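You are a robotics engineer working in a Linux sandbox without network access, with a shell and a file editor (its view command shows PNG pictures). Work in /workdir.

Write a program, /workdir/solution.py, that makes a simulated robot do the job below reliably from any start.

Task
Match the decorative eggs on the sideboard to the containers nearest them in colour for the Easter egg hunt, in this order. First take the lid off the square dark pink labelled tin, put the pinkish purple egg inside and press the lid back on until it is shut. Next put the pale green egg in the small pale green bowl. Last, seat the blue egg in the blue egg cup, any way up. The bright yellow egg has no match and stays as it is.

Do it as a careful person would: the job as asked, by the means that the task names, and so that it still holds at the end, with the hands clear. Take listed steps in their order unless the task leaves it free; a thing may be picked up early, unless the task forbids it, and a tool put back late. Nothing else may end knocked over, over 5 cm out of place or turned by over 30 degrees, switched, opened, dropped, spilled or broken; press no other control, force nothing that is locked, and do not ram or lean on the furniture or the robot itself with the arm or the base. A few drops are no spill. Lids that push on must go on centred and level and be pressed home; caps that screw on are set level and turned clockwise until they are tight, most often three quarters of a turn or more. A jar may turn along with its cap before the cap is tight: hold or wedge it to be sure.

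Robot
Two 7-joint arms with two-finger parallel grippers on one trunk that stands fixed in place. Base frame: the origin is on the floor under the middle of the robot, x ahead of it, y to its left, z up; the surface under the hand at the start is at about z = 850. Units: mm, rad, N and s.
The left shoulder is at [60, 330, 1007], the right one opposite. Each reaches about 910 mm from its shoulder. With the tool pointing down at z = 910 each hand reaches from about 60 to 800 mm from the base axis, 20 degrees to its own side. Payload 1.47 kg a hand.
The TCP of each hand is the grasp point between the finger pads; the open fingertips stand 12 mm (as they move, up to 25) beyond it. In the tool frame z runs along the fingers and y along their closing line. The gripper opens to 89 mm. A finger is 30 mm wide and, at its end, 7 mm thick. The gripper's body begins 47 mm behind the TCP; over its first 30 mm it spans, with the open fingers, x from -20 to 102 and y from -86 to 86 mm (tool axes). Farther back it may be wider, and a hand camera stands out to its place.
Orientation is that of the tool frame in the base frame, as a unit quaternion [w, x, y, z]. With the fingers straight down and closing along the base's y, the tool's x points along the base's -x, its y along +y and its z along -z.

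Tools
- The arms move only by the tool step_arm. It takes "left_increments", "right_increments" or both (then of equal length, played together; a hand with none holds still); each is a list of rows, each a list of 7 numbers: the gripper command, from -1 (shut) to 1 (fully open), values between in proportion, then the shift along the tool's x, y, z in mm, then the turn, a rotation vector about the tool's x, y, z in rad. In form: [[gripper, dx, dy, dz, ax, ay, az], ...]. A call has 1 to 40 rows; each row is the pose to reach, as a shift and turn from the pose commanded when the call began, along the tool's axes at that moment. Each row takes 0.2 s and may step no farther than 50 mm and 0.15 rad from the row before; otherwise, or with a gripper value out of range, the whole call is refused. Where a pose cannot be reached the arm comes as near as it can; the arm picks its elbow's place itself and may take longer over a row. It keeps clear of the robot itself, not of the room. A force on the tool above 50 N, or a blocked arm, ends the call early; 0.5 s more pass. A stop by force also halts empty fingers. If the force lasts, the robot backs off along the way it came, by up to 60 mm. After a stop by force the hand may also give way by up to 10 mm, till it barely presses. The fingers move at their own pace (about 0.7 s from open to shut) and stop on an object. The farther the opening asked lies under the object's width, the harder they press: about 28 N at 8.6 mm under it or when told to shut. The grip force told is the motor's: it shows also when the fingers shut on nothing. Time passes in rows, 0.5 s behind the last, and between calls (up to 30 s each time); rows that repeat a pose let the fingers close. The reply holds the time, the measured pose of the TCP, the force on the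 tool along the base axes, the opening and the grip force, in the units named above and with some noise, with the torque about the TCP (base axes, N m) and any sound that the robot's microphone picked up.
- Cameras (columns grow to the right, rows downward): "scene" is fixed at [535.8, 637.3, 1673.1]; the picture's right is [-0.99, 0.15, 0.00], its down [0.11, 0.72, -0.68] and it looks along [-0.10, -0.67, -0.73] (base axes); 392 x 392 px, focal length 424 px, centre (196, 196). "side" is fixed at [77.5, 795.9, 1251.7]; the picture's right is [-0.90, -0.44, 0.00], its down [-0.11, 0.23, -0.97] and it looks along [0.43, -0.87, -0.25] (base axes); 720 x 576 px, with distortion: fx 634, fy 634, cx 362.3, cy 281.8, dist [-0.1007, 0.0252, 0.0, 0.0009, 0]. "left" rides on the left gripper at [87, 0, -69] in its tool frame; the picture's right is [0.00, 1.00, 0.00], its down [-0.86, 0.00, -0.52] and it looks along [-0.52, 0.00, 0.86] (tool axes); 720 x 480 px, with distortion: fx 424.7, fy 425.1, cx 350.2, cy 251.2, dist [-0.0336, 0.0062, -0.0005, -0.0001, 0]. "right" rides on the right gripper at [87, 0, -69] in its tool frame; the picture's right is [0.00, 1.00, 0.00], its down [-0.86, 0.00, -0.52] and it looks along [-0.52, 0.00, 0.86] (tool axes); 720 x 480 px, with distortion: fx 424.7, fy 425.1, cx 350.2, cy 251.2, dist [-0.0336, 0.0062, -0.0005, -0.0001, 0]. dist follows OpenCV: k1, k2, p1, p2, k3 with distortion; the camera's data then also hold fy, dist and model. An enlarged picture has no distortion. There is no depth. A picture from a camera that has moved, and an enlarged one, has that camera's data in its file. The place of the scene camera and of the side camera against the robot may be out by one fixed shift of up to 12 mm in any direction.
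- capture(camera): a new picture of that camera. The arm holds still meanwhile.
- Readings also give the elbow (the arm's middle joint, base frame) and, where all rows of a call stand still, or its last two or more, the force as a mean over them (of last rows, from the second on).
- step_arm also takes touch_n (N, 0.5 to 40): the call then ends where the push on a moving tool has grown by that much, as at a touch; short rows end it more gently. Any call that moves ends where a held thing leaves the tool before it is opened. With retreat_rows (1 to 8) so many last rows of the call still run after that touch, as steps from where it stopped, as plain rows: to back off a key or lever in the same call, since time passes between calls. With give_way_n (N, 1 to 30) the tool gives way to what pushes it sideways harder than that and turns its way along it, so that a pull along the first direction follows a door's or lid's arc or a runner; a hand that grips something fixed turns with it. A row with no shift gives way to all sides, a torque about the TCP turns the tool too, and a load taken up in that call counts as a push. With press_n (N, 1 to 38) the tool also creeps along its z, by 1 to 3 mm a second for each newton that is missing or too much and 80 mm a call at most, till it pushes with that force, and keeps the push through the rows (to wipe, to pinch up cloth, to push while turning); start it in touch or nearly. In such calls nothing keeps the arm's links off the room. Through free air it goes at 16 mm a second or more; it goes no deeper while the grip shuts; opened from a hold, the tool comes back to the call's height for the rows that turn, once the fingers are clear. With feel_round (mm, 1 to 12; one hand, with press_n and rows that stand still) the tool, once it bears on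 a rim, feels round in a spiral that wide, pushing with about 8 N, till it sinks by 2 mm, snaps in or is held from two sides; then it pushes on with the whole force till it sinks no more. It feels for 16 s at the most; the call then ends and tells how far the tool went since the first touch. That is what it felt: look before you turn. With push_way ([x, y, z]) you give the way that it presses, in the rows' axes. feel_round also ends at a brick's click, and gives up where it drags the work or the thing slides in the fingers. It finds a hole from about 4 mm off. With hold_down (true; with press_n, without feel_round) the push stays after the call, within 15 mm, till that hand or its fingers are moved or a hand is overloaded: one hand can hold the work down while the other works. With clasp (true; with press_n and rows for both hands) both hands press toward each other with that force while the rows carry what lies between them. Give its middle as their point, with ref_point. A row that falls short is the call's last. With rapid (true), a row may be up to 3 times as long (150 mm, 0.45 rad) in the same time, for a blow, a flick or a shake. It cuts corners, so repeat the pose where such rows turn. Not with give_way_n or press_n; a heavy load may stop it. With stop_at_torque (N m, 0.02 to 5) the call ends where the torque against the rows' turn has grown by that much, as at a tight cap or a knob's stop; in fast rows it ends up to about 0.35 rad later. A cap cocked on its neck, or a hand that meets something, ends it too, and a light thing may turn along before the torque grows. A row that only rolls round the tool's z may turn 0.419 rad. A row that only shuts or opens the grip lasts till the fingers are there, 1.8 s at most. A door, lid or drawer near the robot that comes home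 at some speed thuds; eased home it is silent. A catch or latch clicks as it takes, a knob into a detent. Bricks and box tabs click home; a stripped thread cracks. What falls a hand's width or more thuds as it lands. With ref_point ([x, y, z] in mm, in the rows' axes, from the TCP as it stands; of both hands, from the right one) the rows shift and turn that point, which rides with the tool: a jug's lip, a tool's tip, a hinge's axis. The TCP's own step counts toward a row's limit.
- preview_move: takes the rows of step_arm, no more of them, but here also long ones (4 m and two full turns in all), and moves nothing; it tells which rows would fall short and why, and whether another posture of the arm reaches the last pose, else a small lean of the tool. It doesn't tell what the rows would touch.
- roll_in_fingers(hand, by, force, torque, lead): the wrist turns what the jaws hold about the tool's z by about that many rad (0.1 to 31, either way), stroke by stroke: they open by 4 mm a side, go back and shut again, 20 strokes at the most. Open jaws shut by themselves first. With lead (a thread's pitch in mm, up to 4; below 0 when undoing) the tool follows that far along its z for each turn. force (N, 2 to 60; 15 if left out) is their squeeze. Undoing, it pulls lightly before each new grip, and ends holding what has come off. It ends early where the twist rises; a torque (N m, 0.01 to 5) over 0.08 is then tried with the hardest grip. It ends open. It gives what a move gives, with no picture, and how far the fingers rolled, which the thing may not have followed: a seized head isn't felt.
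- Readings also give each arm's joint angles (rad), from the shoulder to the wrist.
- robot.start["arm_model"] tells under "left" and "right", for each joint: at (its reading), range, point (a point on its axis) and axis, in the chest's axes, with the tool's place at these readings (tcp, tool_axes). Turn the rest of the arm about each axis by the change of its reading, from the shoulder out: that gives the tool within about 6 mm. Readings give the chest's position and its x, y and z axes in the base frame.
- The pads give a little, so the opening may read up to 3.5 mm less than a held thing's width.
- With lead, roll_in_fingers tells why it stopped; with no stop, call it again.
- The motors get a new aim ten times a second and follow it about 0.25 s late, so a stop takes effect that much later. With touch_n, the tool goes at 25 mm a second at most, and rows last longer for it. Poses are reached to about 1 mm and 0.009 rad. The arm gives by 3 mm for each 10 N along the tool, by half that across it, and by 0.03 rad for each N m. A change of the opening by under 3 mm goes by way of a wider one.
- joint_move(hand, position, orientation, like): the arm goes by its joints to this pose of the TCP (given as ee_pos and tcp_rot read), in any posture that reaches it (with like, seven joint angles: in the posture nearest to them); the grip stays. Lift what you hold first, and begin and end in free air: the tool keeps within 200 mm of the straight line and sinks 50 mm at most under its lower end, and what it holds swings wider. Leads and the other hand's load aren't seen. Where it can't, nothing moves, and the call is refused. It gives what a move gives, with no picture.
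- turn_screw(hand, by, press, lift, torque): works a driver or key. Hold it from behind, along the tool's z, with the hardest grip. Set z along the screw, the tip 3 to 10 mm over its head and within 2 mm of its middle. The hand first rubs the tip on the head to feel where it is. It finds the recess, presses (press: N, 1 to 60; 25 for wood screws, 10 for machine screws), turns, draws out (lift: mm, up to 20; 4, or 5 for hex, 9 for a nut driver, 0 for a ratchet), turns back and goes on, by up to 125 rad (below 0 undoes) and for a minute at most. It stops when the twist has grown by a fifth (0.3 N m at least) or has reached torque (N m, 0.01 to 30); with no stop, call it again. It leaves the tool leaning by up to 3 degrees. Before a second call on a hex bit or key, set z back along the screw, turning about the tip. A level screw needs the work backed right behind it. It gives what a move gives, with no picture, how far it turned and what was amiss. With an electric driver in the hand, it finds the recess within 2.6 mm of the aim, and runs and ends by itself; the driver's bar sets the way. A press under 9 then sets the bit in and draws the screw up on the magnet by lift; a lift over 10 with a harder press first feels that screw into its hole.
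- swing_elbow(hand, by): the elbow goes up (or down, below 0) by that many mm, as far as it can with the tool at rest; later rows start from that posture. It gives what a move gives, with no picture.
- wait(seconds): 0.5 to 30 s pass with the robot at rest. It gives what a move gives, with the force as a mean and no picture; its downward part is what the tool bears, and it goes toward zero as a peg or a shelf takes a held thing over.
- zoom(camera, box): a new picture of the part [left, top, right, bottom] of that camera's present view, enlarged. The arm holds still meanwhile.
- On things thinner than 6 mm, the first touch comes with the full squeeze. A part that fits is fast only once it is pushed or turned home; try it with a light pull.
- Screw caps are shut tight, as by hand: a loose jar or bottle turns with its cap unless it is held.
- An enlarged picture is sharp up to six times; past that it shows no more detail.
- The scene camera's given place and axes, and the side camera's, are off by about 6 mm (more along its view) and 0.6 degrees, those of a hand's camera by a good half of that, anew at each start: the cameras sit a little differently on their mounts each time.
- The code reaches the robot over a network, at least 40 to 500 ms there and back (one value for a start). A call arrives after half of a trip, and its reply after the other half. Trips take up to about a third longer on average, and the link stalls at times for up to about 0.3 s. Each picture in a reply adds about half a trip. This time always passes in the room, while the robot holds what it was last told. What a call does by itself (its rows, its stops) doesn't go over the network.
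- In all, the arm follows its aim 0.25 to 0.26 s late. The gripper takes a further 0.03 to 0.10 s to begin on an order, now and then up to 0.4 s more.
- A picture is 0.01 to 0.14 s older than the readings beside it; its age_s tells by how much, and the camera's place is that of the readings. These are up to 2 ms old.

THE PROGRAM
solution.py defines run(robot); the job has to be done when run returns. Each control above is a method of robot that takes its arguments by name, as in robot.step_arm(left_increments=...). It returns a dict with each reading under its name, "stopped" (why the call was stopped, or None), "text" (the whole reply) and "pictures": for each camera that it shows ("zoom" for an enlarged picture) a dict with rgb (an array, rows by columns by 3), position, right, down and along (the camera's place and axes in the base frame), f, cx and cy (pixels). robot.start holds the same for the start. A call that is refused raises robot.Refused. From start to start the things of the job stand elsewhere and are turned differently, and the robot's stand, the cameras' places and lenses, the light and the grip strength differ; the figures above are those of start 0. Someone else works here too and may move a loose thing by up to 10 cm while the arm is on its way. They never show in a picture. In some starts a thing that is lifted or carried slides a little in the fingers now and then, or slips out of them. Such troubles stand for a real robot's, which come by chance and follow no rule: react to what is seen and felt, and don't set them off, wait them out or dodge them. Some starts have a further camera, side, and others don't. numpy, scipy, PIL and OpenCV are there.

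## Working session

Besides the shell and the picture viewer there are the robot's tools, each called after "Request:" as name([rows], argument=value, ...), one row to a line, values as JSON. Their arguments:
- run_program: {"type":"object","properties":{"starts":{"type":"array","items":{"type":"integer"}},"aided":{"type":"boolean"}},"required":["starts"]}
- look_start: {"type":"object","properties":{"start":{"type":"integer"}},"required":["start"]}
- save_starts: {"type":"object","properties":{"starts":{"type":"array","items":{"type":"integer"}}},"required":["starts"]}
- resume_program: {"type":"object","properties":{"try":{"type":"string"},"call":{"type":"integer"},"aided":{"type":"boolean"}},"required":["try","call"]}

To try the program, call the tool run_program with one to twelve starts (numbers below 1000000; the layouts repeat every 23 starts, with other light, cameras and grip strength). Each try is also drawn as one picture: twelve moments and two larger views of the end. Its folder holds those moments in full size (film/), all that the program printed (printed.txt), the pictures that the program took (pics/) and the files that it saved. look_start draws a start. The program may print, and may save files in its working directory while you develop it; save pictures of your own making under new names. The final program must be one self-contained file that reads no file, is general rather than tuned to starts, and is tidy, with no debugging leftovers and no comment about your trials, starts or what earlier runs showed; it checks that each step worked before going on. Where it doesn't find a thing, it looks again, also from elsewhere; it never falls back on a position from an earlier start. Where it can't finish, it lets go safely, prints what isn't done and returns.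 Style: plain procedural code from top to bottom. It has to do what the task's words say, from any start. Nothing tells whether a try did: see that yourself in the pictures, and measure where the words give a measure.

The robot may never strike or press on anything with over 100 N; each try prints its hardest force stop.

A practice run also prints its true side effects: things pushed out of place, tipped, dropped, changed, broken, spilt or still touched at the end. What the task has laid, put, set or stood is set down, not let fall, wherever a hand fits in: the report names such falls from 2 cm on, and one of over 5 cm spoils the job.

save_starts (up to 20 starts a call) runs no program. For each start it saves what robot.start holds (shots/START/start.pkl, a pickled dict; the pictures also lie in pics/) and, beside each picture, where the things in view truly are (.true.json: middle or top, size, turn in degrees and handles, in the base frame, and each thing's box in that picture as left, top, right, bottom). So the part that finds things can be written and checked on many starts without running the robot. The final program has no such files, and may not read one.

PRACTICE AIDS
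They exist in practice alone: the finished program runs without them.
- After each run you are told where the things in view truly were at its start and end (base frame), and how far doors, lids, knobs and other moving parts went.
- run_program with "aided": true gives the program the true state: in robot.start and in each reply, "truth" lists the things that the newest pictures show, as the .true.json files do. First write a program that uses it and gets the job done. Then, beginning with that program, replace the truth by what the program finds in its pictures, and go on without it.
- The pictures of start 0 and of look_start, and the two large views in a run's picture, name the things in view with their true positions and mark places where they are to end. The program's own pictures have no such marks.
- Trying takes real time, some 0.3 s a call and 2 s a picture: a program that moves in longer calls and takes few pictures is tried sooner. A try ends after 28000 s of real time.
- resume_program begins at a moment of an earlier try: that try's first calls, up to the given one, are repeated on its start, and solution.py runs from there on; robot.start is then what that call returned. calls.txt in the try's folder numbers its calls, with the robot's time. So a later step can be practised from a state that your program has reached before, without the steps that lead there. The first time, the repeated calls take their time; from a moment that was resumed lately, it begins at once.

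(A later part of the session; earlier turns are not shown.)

```bash
cd /workdir; cat > lst.py <<'E'
import json,pickle,glob,sys
for s in range(int(sys.argv[1]),int(sys.argv[2])):
    st=pickle.load(open(f'shots/{s}/start.pkl','rb'))
    th={}
    for f in glob.glob(f'shots/{s}/pics/*.true.json'):
        for t in json.load(open(f))['things']:
            th[(t['name'],tuple(t['centre']))]=t
    print('---',s,st['left_ee_pos'],st['right_ee_pos'],st['chest position'],list(st['pictures']))
    for k,t in sorted(th.items()):
        if 'switch' in k[0]: continue
        print('  ',t['name'],t['centre'],t.get('size'),t.get('yaw'),t.get('tilt'),t.get('foot_top_z'))
E
python3 lst.py 0 26
```

```text
--- 0 [363.6, 145.2, 1254.8] [364.2, -143.9, 1203.4] [0.1, -0.2, 1007.0] ['scene', 'right', 'left', 'side']
   decorative egg [393.0, 250.0, 868.0] [38.0, 36.0, 50.0] 180.0 87 [849.0, 887.0]
   decorative egg [463.0, 150.0, 868.0] [38.0, 36.0, 50.0] 180.0 87 [849.0, 887.0]
   decorative egg [633.0, -181.0, 872.0] [34.0, 32.0, 44.0] 47.0 0 [850.0, 894.0]
   egg cup [622.0, -32.0, 881.0] [50.0, 50.0, 62.0] -142.0 0 [850.0, 912.0]
   lid [396.0, -119.0, 957.0] [82.0, 82.0, 18.0] 10.0 0 [948.0, 966.0]
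   small bowl [625.0, 211.0, 873.0] [140.0, 136.0, 46.0] -97.0 0 [850.0, 896.0]
   table lamp [528.0, -370.0, 1060.0] [260.0, 260.0, 420.0] -90.0 0 [850.0, 1270.0]
   tea tin [396.0, -119.0, 906.0] [74.0, 74.0, 113.0] 10.0 0 [850.0, 963.0]
   teapot lid [486.0, 447.0, 979.0] [86.0, 86.0, 40.0] -120.0 0 [959.0, 999.0]
--- 1 [286.4, 143.7, 1274.9] [301.5, -108.9, 1266.4] [0.0, -0.1, 1007.0] ['scene', 'right', 'left', 'side']
   decorative egg [393.0, 250.0, 868.0] [38.0, 36.0, 50.0] -180.0 87 [849.0, 887.0]
   decorative egg [463.0, 150.0, 868.0] [38.0, 36.0, 50.0] -180.0 87 [849.0, 887.0]
   decorative egg [590.0, -170.0, 872.0] [34.0, 32.0, 44.0] 103.0 0 [850.0, 894.0]
   egg cup [557.0, -31.0, 881.0] [50.0, 50.0, 62.0] -156.0 0 [850.0, 912.0]
   lid [372.0, -86.0, 957.0] [82.0, 82.0, 18.0] -179.0 0 [948.0, 966.0]
   small bowl [607.0, 184.0, 873.0] [140.0, 136.0, 46.0] 7.0 0 [850.0, 896.0]
   tea tin [372.0, -86.0, 906.0] [74.0, 74.0, 113.0] -179.0 0 [850.0, 963.0]
--- 2 [318.4, 35.8, 1154.1] [313.8, -234.4, 1253.6] [0.2, -0.1, 1007.0] ['scene', 'right', 'left', 'side']
   decorative egg [343.0, 150.0, 868.0] [38.0, 36.0, 50.0] 180.0 87 [849.0, 887.0]
   decorative egg [413.0, 50.0, 868.0] [38.0, 36.0, 50.0] 180.0 87 [849.0, 887.0]
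   decorative egg [603.0, -40.0, 875.0] [37.0, 35.0, 50.0] 180.0 0 [850.0, 900.0]
   decorative egg [667.0, -141.0, 866.0] [34.0, 32.0, 44.0] 80.0 104 [838.0, 893.0]
   egg cup [319.0, -2.0, 881.0] [50.0, 50.0, 62.0] -38.0 0 [850.0, 912.0]
   lid [564.0, -181.0, 957.0] [82.0, 82.0, 18.0] 112.0 0 [948.0, 966.0]
   small bowl [562.0, 95.0, 873.0] [140.0, 136.0, 46.0] -137.0 0 [850.0, 896.0]
   table lamp [478.0, -470.0, 1060.0] [260.0, 260.0, 420.0] -90.0 0 [850.0, 1270.0]
   tea tin [564.0, -181.0, 906.0] [74.0, 74.0, 113.0] 112.0 0 [850.0, 963.0]
   teapot [438.0, 350.0, 909.0] [253.0, 140.0, 119.0] -120.0 0 [850.0, 969.0]
   teapot lid [436.0, 347.0, 979.0] [86.0, 86.0, 40.0] -120.0 0 [959.0, 999.0]
--- 3 [375.0, 112.2, 1188.0] [351.3, -173.2, 1223.7] [-0.1, 0.0, 1007.0] ['scene', 'right', 'left', 'side']
   decorative egg [343.0, 200.0, 868.0] [38.0, 36.0, 50.0] -180.0 87 [849.0, 887.0]
   decorative egg [413.0, 100.0, 868.0] [38.0, 36.0, 50.0] -180.0 87 [849.0, 887.0]
   decorative egg [498.0, -67.0, 872.0] [34.0, 32.0, 44.0] -94.0 0 [850.0, 894.0]
   decorative egg [603.0, 10.0, 875.0] [37.0, 35.0, 50.0] -180.0 0 [850.0, 900.0]
   egg cup [478.0, -156.0, 881.0] [50.0, 50.0, 62.0] 17.0 0 [850.0, 912.0]
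   lid [346.0, -154.0, 957.0] [82.0, 82.0, 18.0] -83.0 0 [948.0, 966.0]
   small bowl [579.0, 138.0, 873.0] [140.0, 136.0, 46.0] -13.0 0 [850.0, 896.0]
   table lamp [478.0, -420.0, 1060.0] [260.0, 260.0, 420.0] -90.0 0 [850.0, 1270.0]
   tea tin [346.0, -154.0, 906.0] [74.0, 74.0, 113.0] -83.0 0 [850.0, 963.0]
   teapot [438.0, 400.0, 909.0] [253.0, 140.0, 119.0] -120.0 0 [850.0, 969.0]
   teapot lid [436.0, 397.0, 979.0] [86.0, 86.0, 40.0] -120.0 0 [959.0, 999.0]
--- 4 [315.0, 58.0, 1259.7] [320.2, -225.2, 1182.3] [-0.0, -0.1, 1006.9] ['scene', 'right', 'left', 'side']
   decorative egg [443.0, 150.0, 868.0] [38.0, 36.0, 50.0] 180.0 87 [849.0, 887.0]
   decorative egg [513.0, 50.0, 868.0] [38.0, 36.0, 50.0] 180.0 87 [849.0, 887.0]
   decorative egg [607.0, -220.0, 872.0] [34.0, 32.0, 44.0] 166.0 0 [850.0, 894.0]
   egg cup [615.0, -59.0, 881.0] [50.0, 50.0, 62.0] -101.0 0 [850.0, 912.0]
   lid [449.0, -229.0, 957.0] [82.0, 82.0, 18.0] -3.0 0 [948.0, 966.0]
   small bowl [695.0, 88.0, 873.0] [140.0, 136.0, 46.0] -134.0 0 [850.0, 896.0]
   table lamp [578.0, -470.0, 1060.0] [260.0, 260.0, 420.0] -90.0 0 [850.0, 1270.0]
   tea tin [449.0, -229.0, 906.0] [74.0, 74.0, 113.0] -3.0 0 [850.0, 963.0]
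--- 5 [355.7, 163.2, 1196.7] [368.4, -132.0, 1201.9] [0.0, -0.1, 1006.9] ['scene', 'right', 'left', 'side']
   decorative egg [443.0, 250.0, 868.0] [38.0, 36.0, 50.0] 180.0 87 [849.0, 887.0]
   decorative egg [513.0, 150.0, 868.0] [38.0, 36.0, 50.0] 180.0 87 [849.0, 887.0]
   decorative egg [619.0, -167.0, 872.0] [34.0, 32.0, 44.0] 17.0 0 [850.0, 894.0]
   egg cup [617.0, 76.0, 881.0] [50.0, 50.0, 62.0] 173.0 0 [850.0, 912.0]
   lid [513.0, -62.0, 957.0] [82.0, 82.0, 18.0] -98.0 0 [948.0, 966.0]
   small bowl [729.0, 201.0, 873.0] [140.0, 136.0, 46.0] -105.0 0 [850.0, 896.0]
   table lamp [578.0, -370.0, 1060.0] [260.0, 260.0, 420.0] -90.0 0 [850.0, 1270.0]
   tea tin [513.0, -62.0, 906.0] [74.0, 74.0, 113.0] -98.0 0 [850.0, 963.0]
   teapot lid [536.0, 447.0, 979.0] [86.0, 86.0, 40.0] -120.0 0 [959.0, 999.0]
--- 6 [306.6, 93.2, 1253.2] [349.7, -176.1, 1175.2] [-0.0, 0.2, 1007.0] ['scene', 'right', 'left', 'side']
   decorative egg [443.0, 200.0, 868.0] [38.0, 36.0, 50.0] 180.0 87 [849.0, 887.0]
   decorative egg [513.0, 100.0, 868.0] [38.0, 36.0, 50.0] 180.0 87 [849.0, 887.0]
   decorative egg [558.0, -201.0, 872.0] [34.0, 32.0, 44.0] 75.0 0 [850.0, 894.0]
   egg cup [408.0, 102.0, 881.0] [50.0, 50.0, 62.0] -37.0 0 [850.0, 912.0]
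   lid [461.0, -211.0, 957.0] [82.0, 82.0, 18.0] -119.0 0 [948.0, 966.0]
   small bowl [718.0, 140.0, 873.0] [140.0, 136.0, 46.0] -148.0 0 [850.0, 896.0]
   table lamp [578.0, -420.0, 1060.0] [260.0, 260.0, 420.0] -90.0 0 [850.0, 1270.0]
   tea tin [461.0, -211.0, 906.0] [74.0, 74.0, 113.0] -119.0 0 [850.0, 963.0]
--- 7 [315.4, 56.4, 1265.0] [345.0, -185.0, 1253.2] [-0.1, 0.1, 1007.0] ['scene', 'right', 'left', 'side']
   decorative egg [443.0, 150.0, 868.0] [38.0, 36.0, 50.0] -180.0 87 [849.0, 887.0]
   decorative egg [513.0, 50.0, 868.0] [38.0, 36.0, 50.0] -180.0 87 [849.0, 887.0]
   decorative egg [687.0, -216.0, 872.0] [34.0, 32.0, 44.0] -163.0 0 [850.0, 894.0]
   egg cup [432.0, 49.0, 881.0] [50.0, 50.0, 62.0] 150.0 0 [850.0, 912.0]
   lid [455.0, -215.0, 957.0] [82.0, 82.0, 18.0] 126.0 0 [948.0, 966.0]
   small bowl [653.0, 96.0, 873.0] [140.0, 136.0, 46.0] 158.0 0 [850.0, 896.0]
   tea tin [455.0, -215.0, 906.0] [74.0, 74.0, 113.0] 126.0 0 [850.0, 963.0]
--- 8 [358.0, 158.4, 1236.1] [342.8, -189.4, 1244.5] [-0.1, -0.0, 1007.1] ['scene', 'right', 'left', 'side']
   decorative egg [443.0, 200.0, 868.0] [38.0, 36.0, 50.0] 180.0 87 [849.0, 887.0]
   decorative egg [513.0, 100.0, 868.0] [38.0, 36.0, 50.0] 180.0 87 [849.0, 887.0]
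   decorative egg [640.0, -67.0, 872.0] [34.0, 32.0, 44.0] -36.0 0 [850.0, 894.0]
   egg cup [397.0, 118.0, 881.0] [50.0, 50.0, 62.0] 30.0 0 [850.0, 912.0]
   lid [461.0, -202.0, 957.0] [82.0, 82.0, 18.0] -143.0 0 [948.0, 966.0]
   small bowl [646.0, 139.0, 873.0] [140.0, 136.0, 46.0] 49.0 0 [850.0, 896.0]
   tea tin [461.0, -202.0, 906.0] [74.0, 74.0, 113.0] -143.0 0 [850.0, 963.0]
   teapot lid [536.0, 397.0, 979.0] [86.0, 86.0, 40.0] -120.0 0 [959.0, 999.0]
--- 9 [375.8, 110.2, 1217.6] [344.2, -186.4, 1203.6] [-0.1, -0.1, 1007.1] ['scene', 'right', 'left', 'side']
   decorative egg [393.0, 250.0, 868.0] [38.0, 36.0, 50.0] -180.0 87 [849.0, 887.0]
   decorative egg [463.0, 150.0, 868.0] [38.0, 36.0, 50.0] -180.0 87 [849.0, 887.0]
   decorative egg [507.0, -207.0, 872.0] [34.0, 32.0, 44.0] -83.0 0 [850.0, 894.0]
   decorative egg [653.0, 60.0, 875.0] [37.0, 35.0, 50.0] -180.0 0 [850.0, 900.0]
   egg cup [527.0, -33.0, 881.0] [50.0, 50.0, 62.0] 131.0 0 [850.0, 912.0]
   lid [352.0, -153.0, 957.0] [82.0, 82.0, 18.0] -117.0 0 [948.0, 966.0]
   small bowl [618.0, 175.0, 873.0] [140.0, 136.0, 46.0] -97.0 0 [850.0, 896.0]
   table lamp [528.0, -370.0, 1060.0] [260.0, 260.0, 420.0] -90.0 0 [850.0, 1270.0]
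   tea tin [352.0, -153.0, 906.0] [74.0, 74.0, 113.0] -117.0 0 [850.0, 963.0]
   teapot lid [486.0, 447.0, 979.0] [86.0, 86.0, 40.0] -120.0 0 [959.0, 999.0]
--- 10 [380.9, 91.1, 1182.4] [332.8, -206.1, 1256.9] [0.1, 0.1, 1007.1] ['scene', 'right', 'left', 'side']
   decorative egg [393.0, 200.0, 868.0] [38.0, 36.0, 50.0] 180.0 87 [849.0, 887.0]
   decorative egg [463.0, 100.0, 868.0] [38.0, 36.0, 50.0] 180.0 87 [849.0, 887.0]
   decorative egg [561.0, -249.0, 872.0] [34.0, 32.0, 44.0] 67.0 0 [850.0, 894.0]
   decorative egg [653.0, 10.0, 875.0] [37.0, 35.0, 50.0] 180.0 0 [850.0, 900.0]
   egg cup [544.0, -114.0, 881.0] [50.0, 50.0, 62.0] -72.0 0 [850.0, 912.0]
   lid [405.0, -115.0, 957.0] [82.0, 82.0, 18.0] -58.0 0 [948.0, 966.0]
   small bowl [637.0, 148.0, 873.0] [140.0, 136.0, 46.0] -113.0 0 [850.0, 896.0]
   table lamp [528.0, -420.0, 1060.0] [260.0, 260.0, 420.0] -90.0 0 [850.0, 1270.0]
   tea tin [405.0, -115.0, 906.0] [74.0, 74.0, 113.0] -58.0 0 [850.0, 963.0]
   teapot [488.0, 400.0, 909.0] [253.0, 140.0, 119.0] -120.0 0 [850.0, 969.0]
   teapot lid [486.0, 397.0, 979.0] [86.0, 86.0, 40.0] -120.0 0 [959.0, 999.0]
--- 11 [366.4, 138.7, 1242.3] [294.7, -125.6, 1273.6] [0.0, -0.0, 1007.0] ['scene', 'right', 'left', 'side']
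   decorative egg [443.0, 250.0, 868.0] [38.0, 36.0, 50.0] 180.0 87 [849.0, 887.0]
   decorative egg [513.0, 150.0, 868.0] [38.0, 36.0, 50.0] 180.0 87 [849.0, 887.0]
   decorative egg [629.0, -172.0, 872.0] [34.0, 32.0, 44.0] -145.0 0 [850.0, 894.0]
   egg cup [608.0, 2.0, 881.0] [50.0, 50.0, 62.0] 81.0 0 [850.0, 912.0]
   lid [479.0, -124.0, 957.0] [82.0, 82.0, 18.0] -163.0 0 [948.0, 966.0]
   small bowl [691.0, 191.0, 873.0] [140.0, 136.0, 46.0] -59.0 0 [850.0, 896.0]
   tea tin [479.0, -124.0, 906.0] [74.0, 74.0, 113.0] -163.0 0 [850.0, 963.0]
   teapot lid [536.0, 447.0, 979.0] [86.0, 86.0, 40.0] -120.0 0 [959.0, 999.0]
--- 12 [372.7, 120.3, 1208.7] [330.5, -210.1, 1212.0] [-0.1, 0.1, 1007.1] ['scene', 'right', 'left', 'side']
   decorative egg [393.0, 200.0, 868.0] [38.0, 36.0, 50.0] 180.0 87 [849.0, 887.0]
   decorative egg [463.0, 100.0, 868.0] [38.0, 36.0, 50.0] 180.0 87 [849.0, 887.0]
   decorative egg [497.0, -222.0, 872.0] [34.0, 32.0, 44.0] -149.0 0 [850.0, 894.0]
   egg cup [374.0, 78.0, 881.0] [50.0, 50.0, 62.0] 29.0 0 [850.0, 912.0]
   lid [346.0, -213.0, 957.0] [82.0, 82.0, 18.0] -137.0 0 [948.0, 966.0]
   small bowl [592.0, 143.0, 873.0] [140.0, 136.0, 46.0] 70.0 0 [850.0, 896.0]
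   table lamp [528.0, -420.0, 1060.0] [260.0, 260.0, 420.0] -90.0 0 [850.0, 1270.0]
   tea tin [346.0, -213.0, 906.0] [74.0, 74.0, 113.0] -137.0 0 [850.0, 963.0]
   teapot [488.0, 400.0, 909.0] [253.0, 140.0, 119.0] -120.0 0 [850.0, 969.0]
   teapot lid [486.0, 397.0, 979.0] [86.0, 86.0, 40.0] -120.0 0 [959.0, 999.0]
--- 13 [306.1, 94.1, 1276.3] [327.5, -214.2, 1271.6] [0.2, 0.2, 1007.0] ['scene', 'right', 'left', 'side']
   decorative egg [393.0, 200.0, 868.0] [38.0, 36.0, 50.0] 180.0 87 [849.0, 887.0]
   decorative egg [463.0, 100.0, 868.0] [38.0, 36.0, 50.0] 180.0 87 [849.0, 887.0]
   decorative egg [485.0, -124.0, 872.0] [34.0, 32.0, 44.0] -154.0 0 [850.0, 894.0]
   egg cup [601.0, -64.0, 881.0] [50.0, 50.0, 62.0] 40.0 0 [850.0, 912.0]
   lid [340.0, -199.0, 957.0] [82.0, 82.0, 18.0] -93.0 0 [948.0, 966.0]
   small bowl [641.0, 136.0, 873.0] [140.0, 136.0, 46.0] 116.0 0 [850.0, 896.0]
   table lamp [528.0, -420.0, 1060.0] [260.0, 260.0, 420.0] -90.0 0 [850.0, 1270.0]
   tea tin [340.0, -199.0, 906.0] [74.0, 74.0, 113.0] -93.0 0 [850.0, 963.0]
--- 14 [381.5, 89.0, 1226.7] [316.3, -230.4, 1283.1] [-0.2, 0.1, 1007.0] ['scene', 'right', 'left', 'side']
   decorative egg [443.0, 150.0, 868.0] [38.0, 36.0, 50.0] 180.0 87 [849.0, 887.0]
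   decorative egg [513.0, 50.0, 868.0] [38.0, 36.0, 50.0] 180.0 87 [849.0, 887.0]
   decorative egg [620.0, -133.0, 872.0] [34.0, 32.0, 44.0] 85.0 0 [850.0, 894.0]
   egg cup [386.0, -45.0, 881.0] [50.0, 50.0, 62.0] -115.0 0 [850.0, 912.0]
   lid [474.0, -214.0, 957.0] [82.0, 82.0, 18.0] -5.0 0 [948.0, 966.0]
   small bowl [643.0, 87.0, 873.0] [140.0, 136.0, 46.0] 121.0 0 [850.0, 896.0]
   tea tin [474.0, -214.0, 906.0] [74.0, 74.0, 113.0] -5.0 0 [850.0, 963.0]
   teapot lid [536.0, 347.0, 979.0] [86.0, 86.0, 40.0] -120.0 0 [959.0, 999.0]
--- 15 [315.8, 52.7, 1253.7] [349.4, -176.7, 1222.1] [-0.0, -0.1, 1007.0] ['scene', 'right', 'left', 'side']
   decorative egg [393.0, 150.0, 868.0] [38.0, 36.0, 50.0] -180.0 87 [849.0, 887.0]
   decorative egg [463.0, 50.0, 868.0] [38.0, 36.0, 50.0] -180.0 87 [849.0, 887.0]
   decorative egg [574.0, -71.0, 872.0] [34.0, 32.0, 44.0] -161.0 0 [850.0, 894.0]
   egg cup [341.0, -95.0, 881.0] [50.0, 50.0, 62.0] -120.0 0 [850.0, 912.0]
   lid [365.0, -206.0, 957.0] [82.0, 82.0, 18.0] 111.0 0 [948.0, 966.0]
   small bowl [586.0, 66.0, 873.0] [140.0, 136.0, 46.0] 179.0 0 [850.0, 896.0]
   table lamp [528.0, -470.0, 1060.0] [260.0, 260.0, 420.0] -90.0 0 [850.0, 1270.0]
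   tea tin [365.0, -206.0, 906.0] [74.0, 74.0, 113.0] 111.0 0 [850.0, 963.0]
   teapot lid [486.0, 347.0, 979.0] [86.0, 86.0, 40.0] -120.0 0 [959.0, 999.0]
--- 16 [372.1, 122.2, 1210.2] [351.2, -172.9, 1222.1] [-0.0, 0.0, 1006.9] ['scene', 'right', 'left', 'side']
   decorative egg [393.0, 150.0, 868.0] [38.0, 36.0, 50.0] -180.0 87 [849.0, 887.0]
   decorative egg [463.0, 50.0, 868.0] [38.0, 36.0, 50.0] -180.0 87 [849.0, 887.0]
   decorative egg [571.0, -66.0, 872.0] [34.0, 32.0, 44.0] -172.0 0 [850.0, 894.0]
   egg cup [352.0, 60.0, 881.0] [50.0, 50.0, 62.0] -30.0 0 [850.0, 912.0]
   lid [406.0, -268.0, 957.0] [82.0, 82.0, 18.0] 7.0 0 [948.0, 966.0]
   small bowl [646.0, 82.0, 873.0] [140.0, 136.0, 46.0] -87.0 0 [850.0, 896.0]
   table lamp [528.0, -470.0, 1060.0] [260.0, 260.0, 420.0] -90.0 0 [850.0, 1270.0]
   tea tin [406.0, -268.0, 906.0] [74.0, 74.0, 113.0] 7.0 0 [850.0, 963.0]
   teapot [488.0, 350.0, 909.0] [253.0, 140.0, 119.0] -120.0 0 [850.0, 969.0]
   teapot lid [486.0, 347.0, 979.0] [86.0, 86.0, 40.0] -120.0 0 [959.0, 999.0]
--- 17 [362.6, 148.1, 1207.6] [335.7, -201.6, 1213.0] [-0.1, -0.1, 1006.9] ['scene', 'right', 'left', 'side']
   decorative egg [343.0, 200.0, 868.0] [38.0, 36.0, 50.0] 180.0 87 [849.0, 887.0]
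   decorative egg [413.0, 100.0, 868.0] [38.0, 36.0, 50.0] 180.0 87 [849.0, 887.0]
   decorative egg [576.0, -78.0, 872.0] [34.0, 32.0, 44.0] -112.0 0 [850.0, 894.0]
   decorative egg [603.0, 10.0, 875.0] [37.0, 35.0, 50.0] 180.0 0 [850.0, 900.0]
   egg cup [272.0, 12.0, 881.0] [50.0, 50.0, 62.0] -94.0 0 [850.0, 912.0]
   lid [324.0, -200.0, 957.0] [82.0, 82.0, 18.0] -125.0 0 [948.0, 966.0]
   small bowl [630.0, 123.0, 873.0] [140.0, 136.0, 46.0] -80.0 0 [850.0, 897.0]
   table lamp [478.0, -420.0, 1060.0] [260.0, 260.0, 420.0] -90.0 0 [850.0, 1270.0]
   tea tin [324.0, -200.0, 906.0] [74.0, 74.0, 113.0] -125.0 0 [850.0, 963.0]
   teapot [438.0, 400.0, 909.0] [253.0, 140.0, 119.0] -120.0 0 [850.0, 969.0]
   teapot lid [436.0, 397.0, 979.0] [86.0, 86.0, 40.0] -120.0 0 [959.0, 999.0]
--- 18 [367.5, 134.4, 1242.7] [337.6, -197.9, 1272.3] [-0.2, 0.0, 1007.0] ['scene', 'right', 'left', 'side']
   decorative egg [393.0, 200.0, 868.0] [38.0, 36.0, 50.0] 180.0 87 [849.0, 887.0]
   decorative egg [463.0, 100.0, 868.0] [38.0, 36.0, 50.0] 180.0 87 [849.0, 887.0]
   decorative egg [547.0, -213.0, 872.0] [34.0, 32.0, 44.0] 101.0 0 [850.0, 894.0]
   egg cup [545.0, -10.0, 881.0] [50.0, 50.0, 62.0] -72.0 0 [850.0, 912.0]
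   lid [416.0, -147.0, 957.0] [82.0, 82.0, 18.0] -110.0 0 [948.0, 966.0]
   small bowl [596.0, 120.0, 873.0] [140.0, 136.0, 46.0] 177.0 0 [850.0, 896.0]
   table lamp [528.0, -420.0, 1060.0] [260.0, 260.0, 420.0] -90.0 0 [850.0, 1270.0]
   tea tin [416.0, -147.0, 906.0] [74.0, 74.0, 113.0] -110.0 0 [850.0, 963.0]
   teapot lid [486.0, 397.0, 979.0] [86.0, 86.0, 40.0] -120.0 0 [959.0, 999.0]
--- 19 [361.0, 152.0, 1226.8] [355.9, -162.9, 1246.3] [-0.0, -0.0, 1007.0] ['scene', 'right', 'left', 'side']
   decorative egg [343.0, 200.0, 868.0] [38.0, 36.0, 50.0] -180.0 87 [849.0, 887.0]
   decorative egg [413.0, 100.0, 868.0] [38.0, 36.0, 50.0] -180.0 87 [849.0, 887.0]
   decorative egg [567.0, -221.0, 872.0] [34.0, 32.0, 44.0] 42.0 0 [850.0, 894.0]
   egg cup [293.0, -8.0, 881.0] [50.0, 50.0, 62.0] -161.0 0 [850.0, 912.0]
   lid [407.0, -115.0, 957.0] [82.0, 82.0, 18.0] 69.0 0 [948.0, 966.0]
   small bowl [543.0, 170.0, 873.0] [140.0, 136.0, 46.0] -180.0 0 [850.0, 896.0]
   table lamp [478.0, -420.0, 1060.0] [260.0, 260.0, 420.0] -90.0 0 [850.0, 1270.0]
   tea tin [407.0, -115.0, 906.0] [74.0, 74.0, 113.0] 69.0 0 [850.0, 963.0]
   teapot [438.0, 400.0, 909.0] [253.0, 140.0, 119.0] -120.0 0 [850.0, 969.0]
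   teapot lid [436.0, 397.0, 979.0] [86.0, 86.0, 40.0] -120.0 0 [959.0, 999.0]
--- 20 [372.8, 119.5, 1201.0] [354.9, -165.4, 1240.3] [-0.1, -0.1, 1007.1] ['scene', 'right', 'left', 'side']
   decorative egg [393.0, 200.0, 868.0] [38.0, 36.0, 50.0] -180.0 87 [849.0, 887.0]
   decorative egg [463.0, 100.0, 868.0] [38.0, 36.0, 50.0] -180.0 87 [849.0, 887.0]
   decorative egg [582.0, -16.0, 872.0] [34.0, 32.0, 44.0] 107.0 0 [850.0, 894.0]
   decorative egg [653.0, 10.0, 875.0] [37.0, 35.0, 50.0] -180.0 0 [850.0, 900.0]
   egg cup [327.0, 86.0, 881.0] [50.0, 50.0, 62.0] -27.0 0 [850.0, 912.0]
   lid [372.0, -190.0, 957.0] [82.0, 82.0, 18.0] 28.0 0 [948.0, 966.0]
   small bowl [610.0, 157.0, 873.0] [140.0, 136.0, 46.0] -98.0 0 [850.0, 896.0]
   table lamp [528.0, -420.0, 1060.0] [260.0, 260.0, 420.0] -90.0 0 [850.0, 1270.0]
   tea tin [372.0, -190.0, 906.0] [74.0, 74.0, 113.0] 28.0 0 [850.0, 963.0]
   teapot [488.0, 400.0, 909.0] [253.0, 140.0, 119.0] -120.0 0 [850.0, 969.0]
   teapot lid [486.0, 397.0, 979.0] [86.0, 86.0, 40.0] -120.0 0 [959.0, 999.0]
--- 21 [369.2, 130.5, 1250.4] [347.3, -181.0, 1186.8] [0.0, -0.2, 1006.9] ['scene', 'right', 'left', 'side']
   decorative egg [393.0, 200.0, 868.0] [38.0, 36.0, 50.0] -180.0 87 [849.0, 887.0]
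   decorative egg [463.0, 100.0, 868.0] [38.0, 36.0, 50.0] -180.0 87 [849.0, 887.0]
   decorative egg [493.0, -38.0, 872.0] [34.0, 32.0, 44.0] 142.0 0 [850.0, 894.0]
   egg cup [336.0, -243.0, 881.0] [50.0, 50.0, 62.0] -138.0 0 [850.0, 912.0]
   lid [381.0, -122.0, 957.0] [82.0, 82.0, 18.0] -82.0 0 [948.0, 966.0]
   small bowl [660.0, 133.0, 873.0] [140.0, 136.0, 46.0] -24.0 0 [850.0, 896.0]
   table lamp [528.0, -420.0, 1060.0] [260.0, 260.0, 420.0] -90.0 0 [850.0, 1270.0]
   tea tin [381.0, -122.0, 906.0] [74.0, 74.0, 113.0] -82.0 0 [850.0, 963.0]
   teapot lid [486.0, 397.0, 979.0] [86.0, 86.0, 40.0] -120.0 0 [959.0, 999.0]
--- 22 [303.5, 103.3, 1282.2] [362.8, -147.3, 1194.2] [0.0, -0.1, 1007.0] ['scene', 'right', 'left', 'side']
   decorative egg [443.0, 200.0, 868.0] [38.0, 36.0, 50.0] 180.0 87 [849.0, 887.0]
   decorative egg [513.0, 100.0, 868.0] [38.0, 36.0, 50.0] 180.0 87 [849.0, 887.0]
   decorative egg [600.0, -182.0, 872.0] [34.0, 32.0, 44.0] 108.0 0 [850.0, 894.0]
   egg cup [539.0, -25.0, 881.0] [50.0, 50.0, 62.0] -9.0 0 [850.0, 912.0]
   lid [477.0, -136.0, 957.0] [82.0, 82.0, 18.0] 66.0 0 [948.0, 966.0]
   small bowl [684.0, 158.0, 873.0] [140.0, 136.0, 46.0] -88.0 0 [850.0, 896.0]
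   table lamp [578.0, -420.0, 1060.0] [260.0, 260.0, 420.0] -90.0 0 [850.0, 1270.0]
   tea tin [477.0, -136.0, 906.0] [74.0, 74.0, 113.0] 66.0 0 [850.0, 963.0]
--- 23 [359.9, 154.1, 1190.0] [351.0, -173.5, 1270.8] [-0.0, -0.1, 1007.0] ['scene', 'right', 'left', 'side']
   decorative egg [393.0, 250.0, 868.0] [38.0, 36.0, 50.0] 180.0 87 [849.0, 887.0]
   decorative egg [463.0, 150.0, 868.0] [38.0, 36.0, 50.0] 180.0 87 [849.0, 887.0]
   decorative egg [633.0, -181.0, 872.0] [34.0, 32.0, 44.0] 47.0 0 [850.0, 894.0]
   decorative egg [653.0, 60.0, 875.0] [37.0, 35.0, 50.0] 180.0 0 [850.0, 900.0]
   egg cup [622.0, -32.0, 881.0] [50.0, 50.0, 62.0] -142.0 0 [850.0, 912.0]
   lid [396.0, -119.0, 957.0] [82.0, 82.0, 18.0] 10.0 0 [948.0, 966.0]
   small bowl [625.0, 211.0, 873.0] [140.0, 136.0, 46.0] -97.0 0 [850.0, 896.0]
   table lamp [528.0, -370.0, 1060.0] [260.0, 260.0, 420.0] -90.0 0 [850.0, 1270.0]
   tea tin [396.0, -119.0, 906.0] [74.0, 74.0, 113.0] 10.0 0 [850.0, 963.0]
   teapot [488.0, 450.0, 909.0] [253.0, 140.0, 119.0] -120.0 0 [850.0, 969.0]
   teapot lid [486.0, 447.0, 979.0] [86.0, 86.0, 40.0] -120.0 0 [959.0, 999.0]
--- 24 [368.0, 133.7, 1190.0] [305.3, -96.4, 1275.9] [0.2, 0.1, 1007.0] ['scene', 'right', 'left', 'side']
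   decorative egg [393.0, 250.0, 868.0] [38.0, 36.0, 50.0] 180.0 87 [849.0, 887.0]
   decorative egg [463.0, 150.0, 868.0] [38.0, 36.0, 50.0] 180.0 87 [849.0, 887.0]
   decorative egg [590.0, -170.0, 872.0] [34.0, 32.0, 44.0] 103.0 0 [850.0, 894.0]
   decorative egg [653.0, 60.0, 875.0] [37.0, 35.0, 50.0] 180.0 0 [850.0, 900.0]
   egg cup [557.0, -31.0, 881.0] [50.0, 50.0, 62.0] -156.0 0 [850.0, 912.0]
   lid [372.0, -86.0, 957.0] [82.0, 82.0, 18.0] -179.0 0 [948.0, 966.0]
   small bowl [607.0, 184.0, 873.0] [140.0, 136.0, 46.0] 7.0 0 [850.0, 896.0]
   tea tin [372.0, -86.0, 906.0] [74.0, 74.0, 113.0] -179.0 0 [850.0, 963.0]
   teapot lid [486.0, 447.0, 979.0] [86.0, 86.0, 40.0] -120.0 0 [959.0, 999.0]
--- 25 [318.3, 35.7, 1154.0] [327.2, -215.0, 1194.0] [0.0, -0.3, 1006.9] ['scene', 'right', 'left', 'side']
   decorative egg [343.0, 150.0, 868.0] [38.0, 36.0, 50.0] 180.0 87 [849.0, 887.0]
   decorative egg [413.0, 50.0, 868.0] [38.0, 36.0, 50.0] 180.0 87 [849.0, 887.0]
   decorative egg [603.0, -40.0, 875.0] [37.0, 35.0, 50.0] 180.0 0 [850.0, 900.0]
   decorative egg [667.0, -141.0, 866.0] [34.0, 32.0, 44.0] 80.0 104 [838.0, 893.0]
   egg cup [319.0, -2.0, 881.0] [50.0, 50.0, 62.0] -38.0 0 [850.0, 912.0]
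   lid [564.0, -181.0, 957.0] [82.0, 82.0, 18.0] 112.0 0 [948.0, 966.0]
   small bowl [562.0, 95.0, 873.0] [140.0, 136.0, 46.0] -137.0 0 [850.0, 896.0]
   table lamp [478.0, -470.0, 1060.0] [260.0, 260.0, 420.0] -90.0 0 [850.0, 1270.0]
   tea tin [564.0, -181.0, 906.0] [74.0, 74.0, 113.0] 112.0 0 [850.0, 963.0]
   teapot [438.0, 350.0, 909.0] [253.0, 140.0, 119.0] -120.0 0 [850.0, 969.0]
   teapot lid [436.0, 347.0, 979.0] [86.0, 86.0, 40.0] -120.0 0 [959.0, 999.0]
```

```bash
cd /workdir; mkdir -p view; cat > mont.py <<'E'
import pickle,sys,cv2,numpy as np
def mont(ims,cols,w=None):
    if w: ims=[cv2.resize(i,(w,int(i.shape[0]*w/i.shape[1])),interpolation=cv2.INTER_AREA) for i in ims]
    H=max(i.shape[0] for i in ims);W=max(i.shape[1] for i in ims)
    rows=(len(ims)+cols-1)//cols
    o=np.zeros((rows*H,cols*W,3),np.uint8)
    for k,i in enumerate(ims): o[k//cols*H:k//cols*H+i.shape[0],k%cols*W:k%cols*W+i.shape[1]]=i
    return o
if __name__=='__main__':
    cam=sys.argv[1];a,b=int(sys.argv[2]),int(sys.argv[3]);cols=int(sys.argv[4]);w=int(sys.argv[5])
    ims=[]
    for s in range(a,b):
        st=pickle.load(open(f'shots/{s}/start.pkl','rb'))
        im=st['pictures'][cam]['rgb'][:,:,::-1].copy()
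        cv2.putText(im,str(s),(5,25),0,0.9,(0,255,255),2)
        ims.append(im)
    cv2.imwrite(f'view/m_{cam}_{a}.png',mont(ims,cols,w))
E
python3 mont.py scene 0 20 5 392; python3 mont.py left 0 12 3 600;python3 mont.py right 0 12 3 600; python3 mont.py side 0 12 4 480
```

```text
(no output)
```

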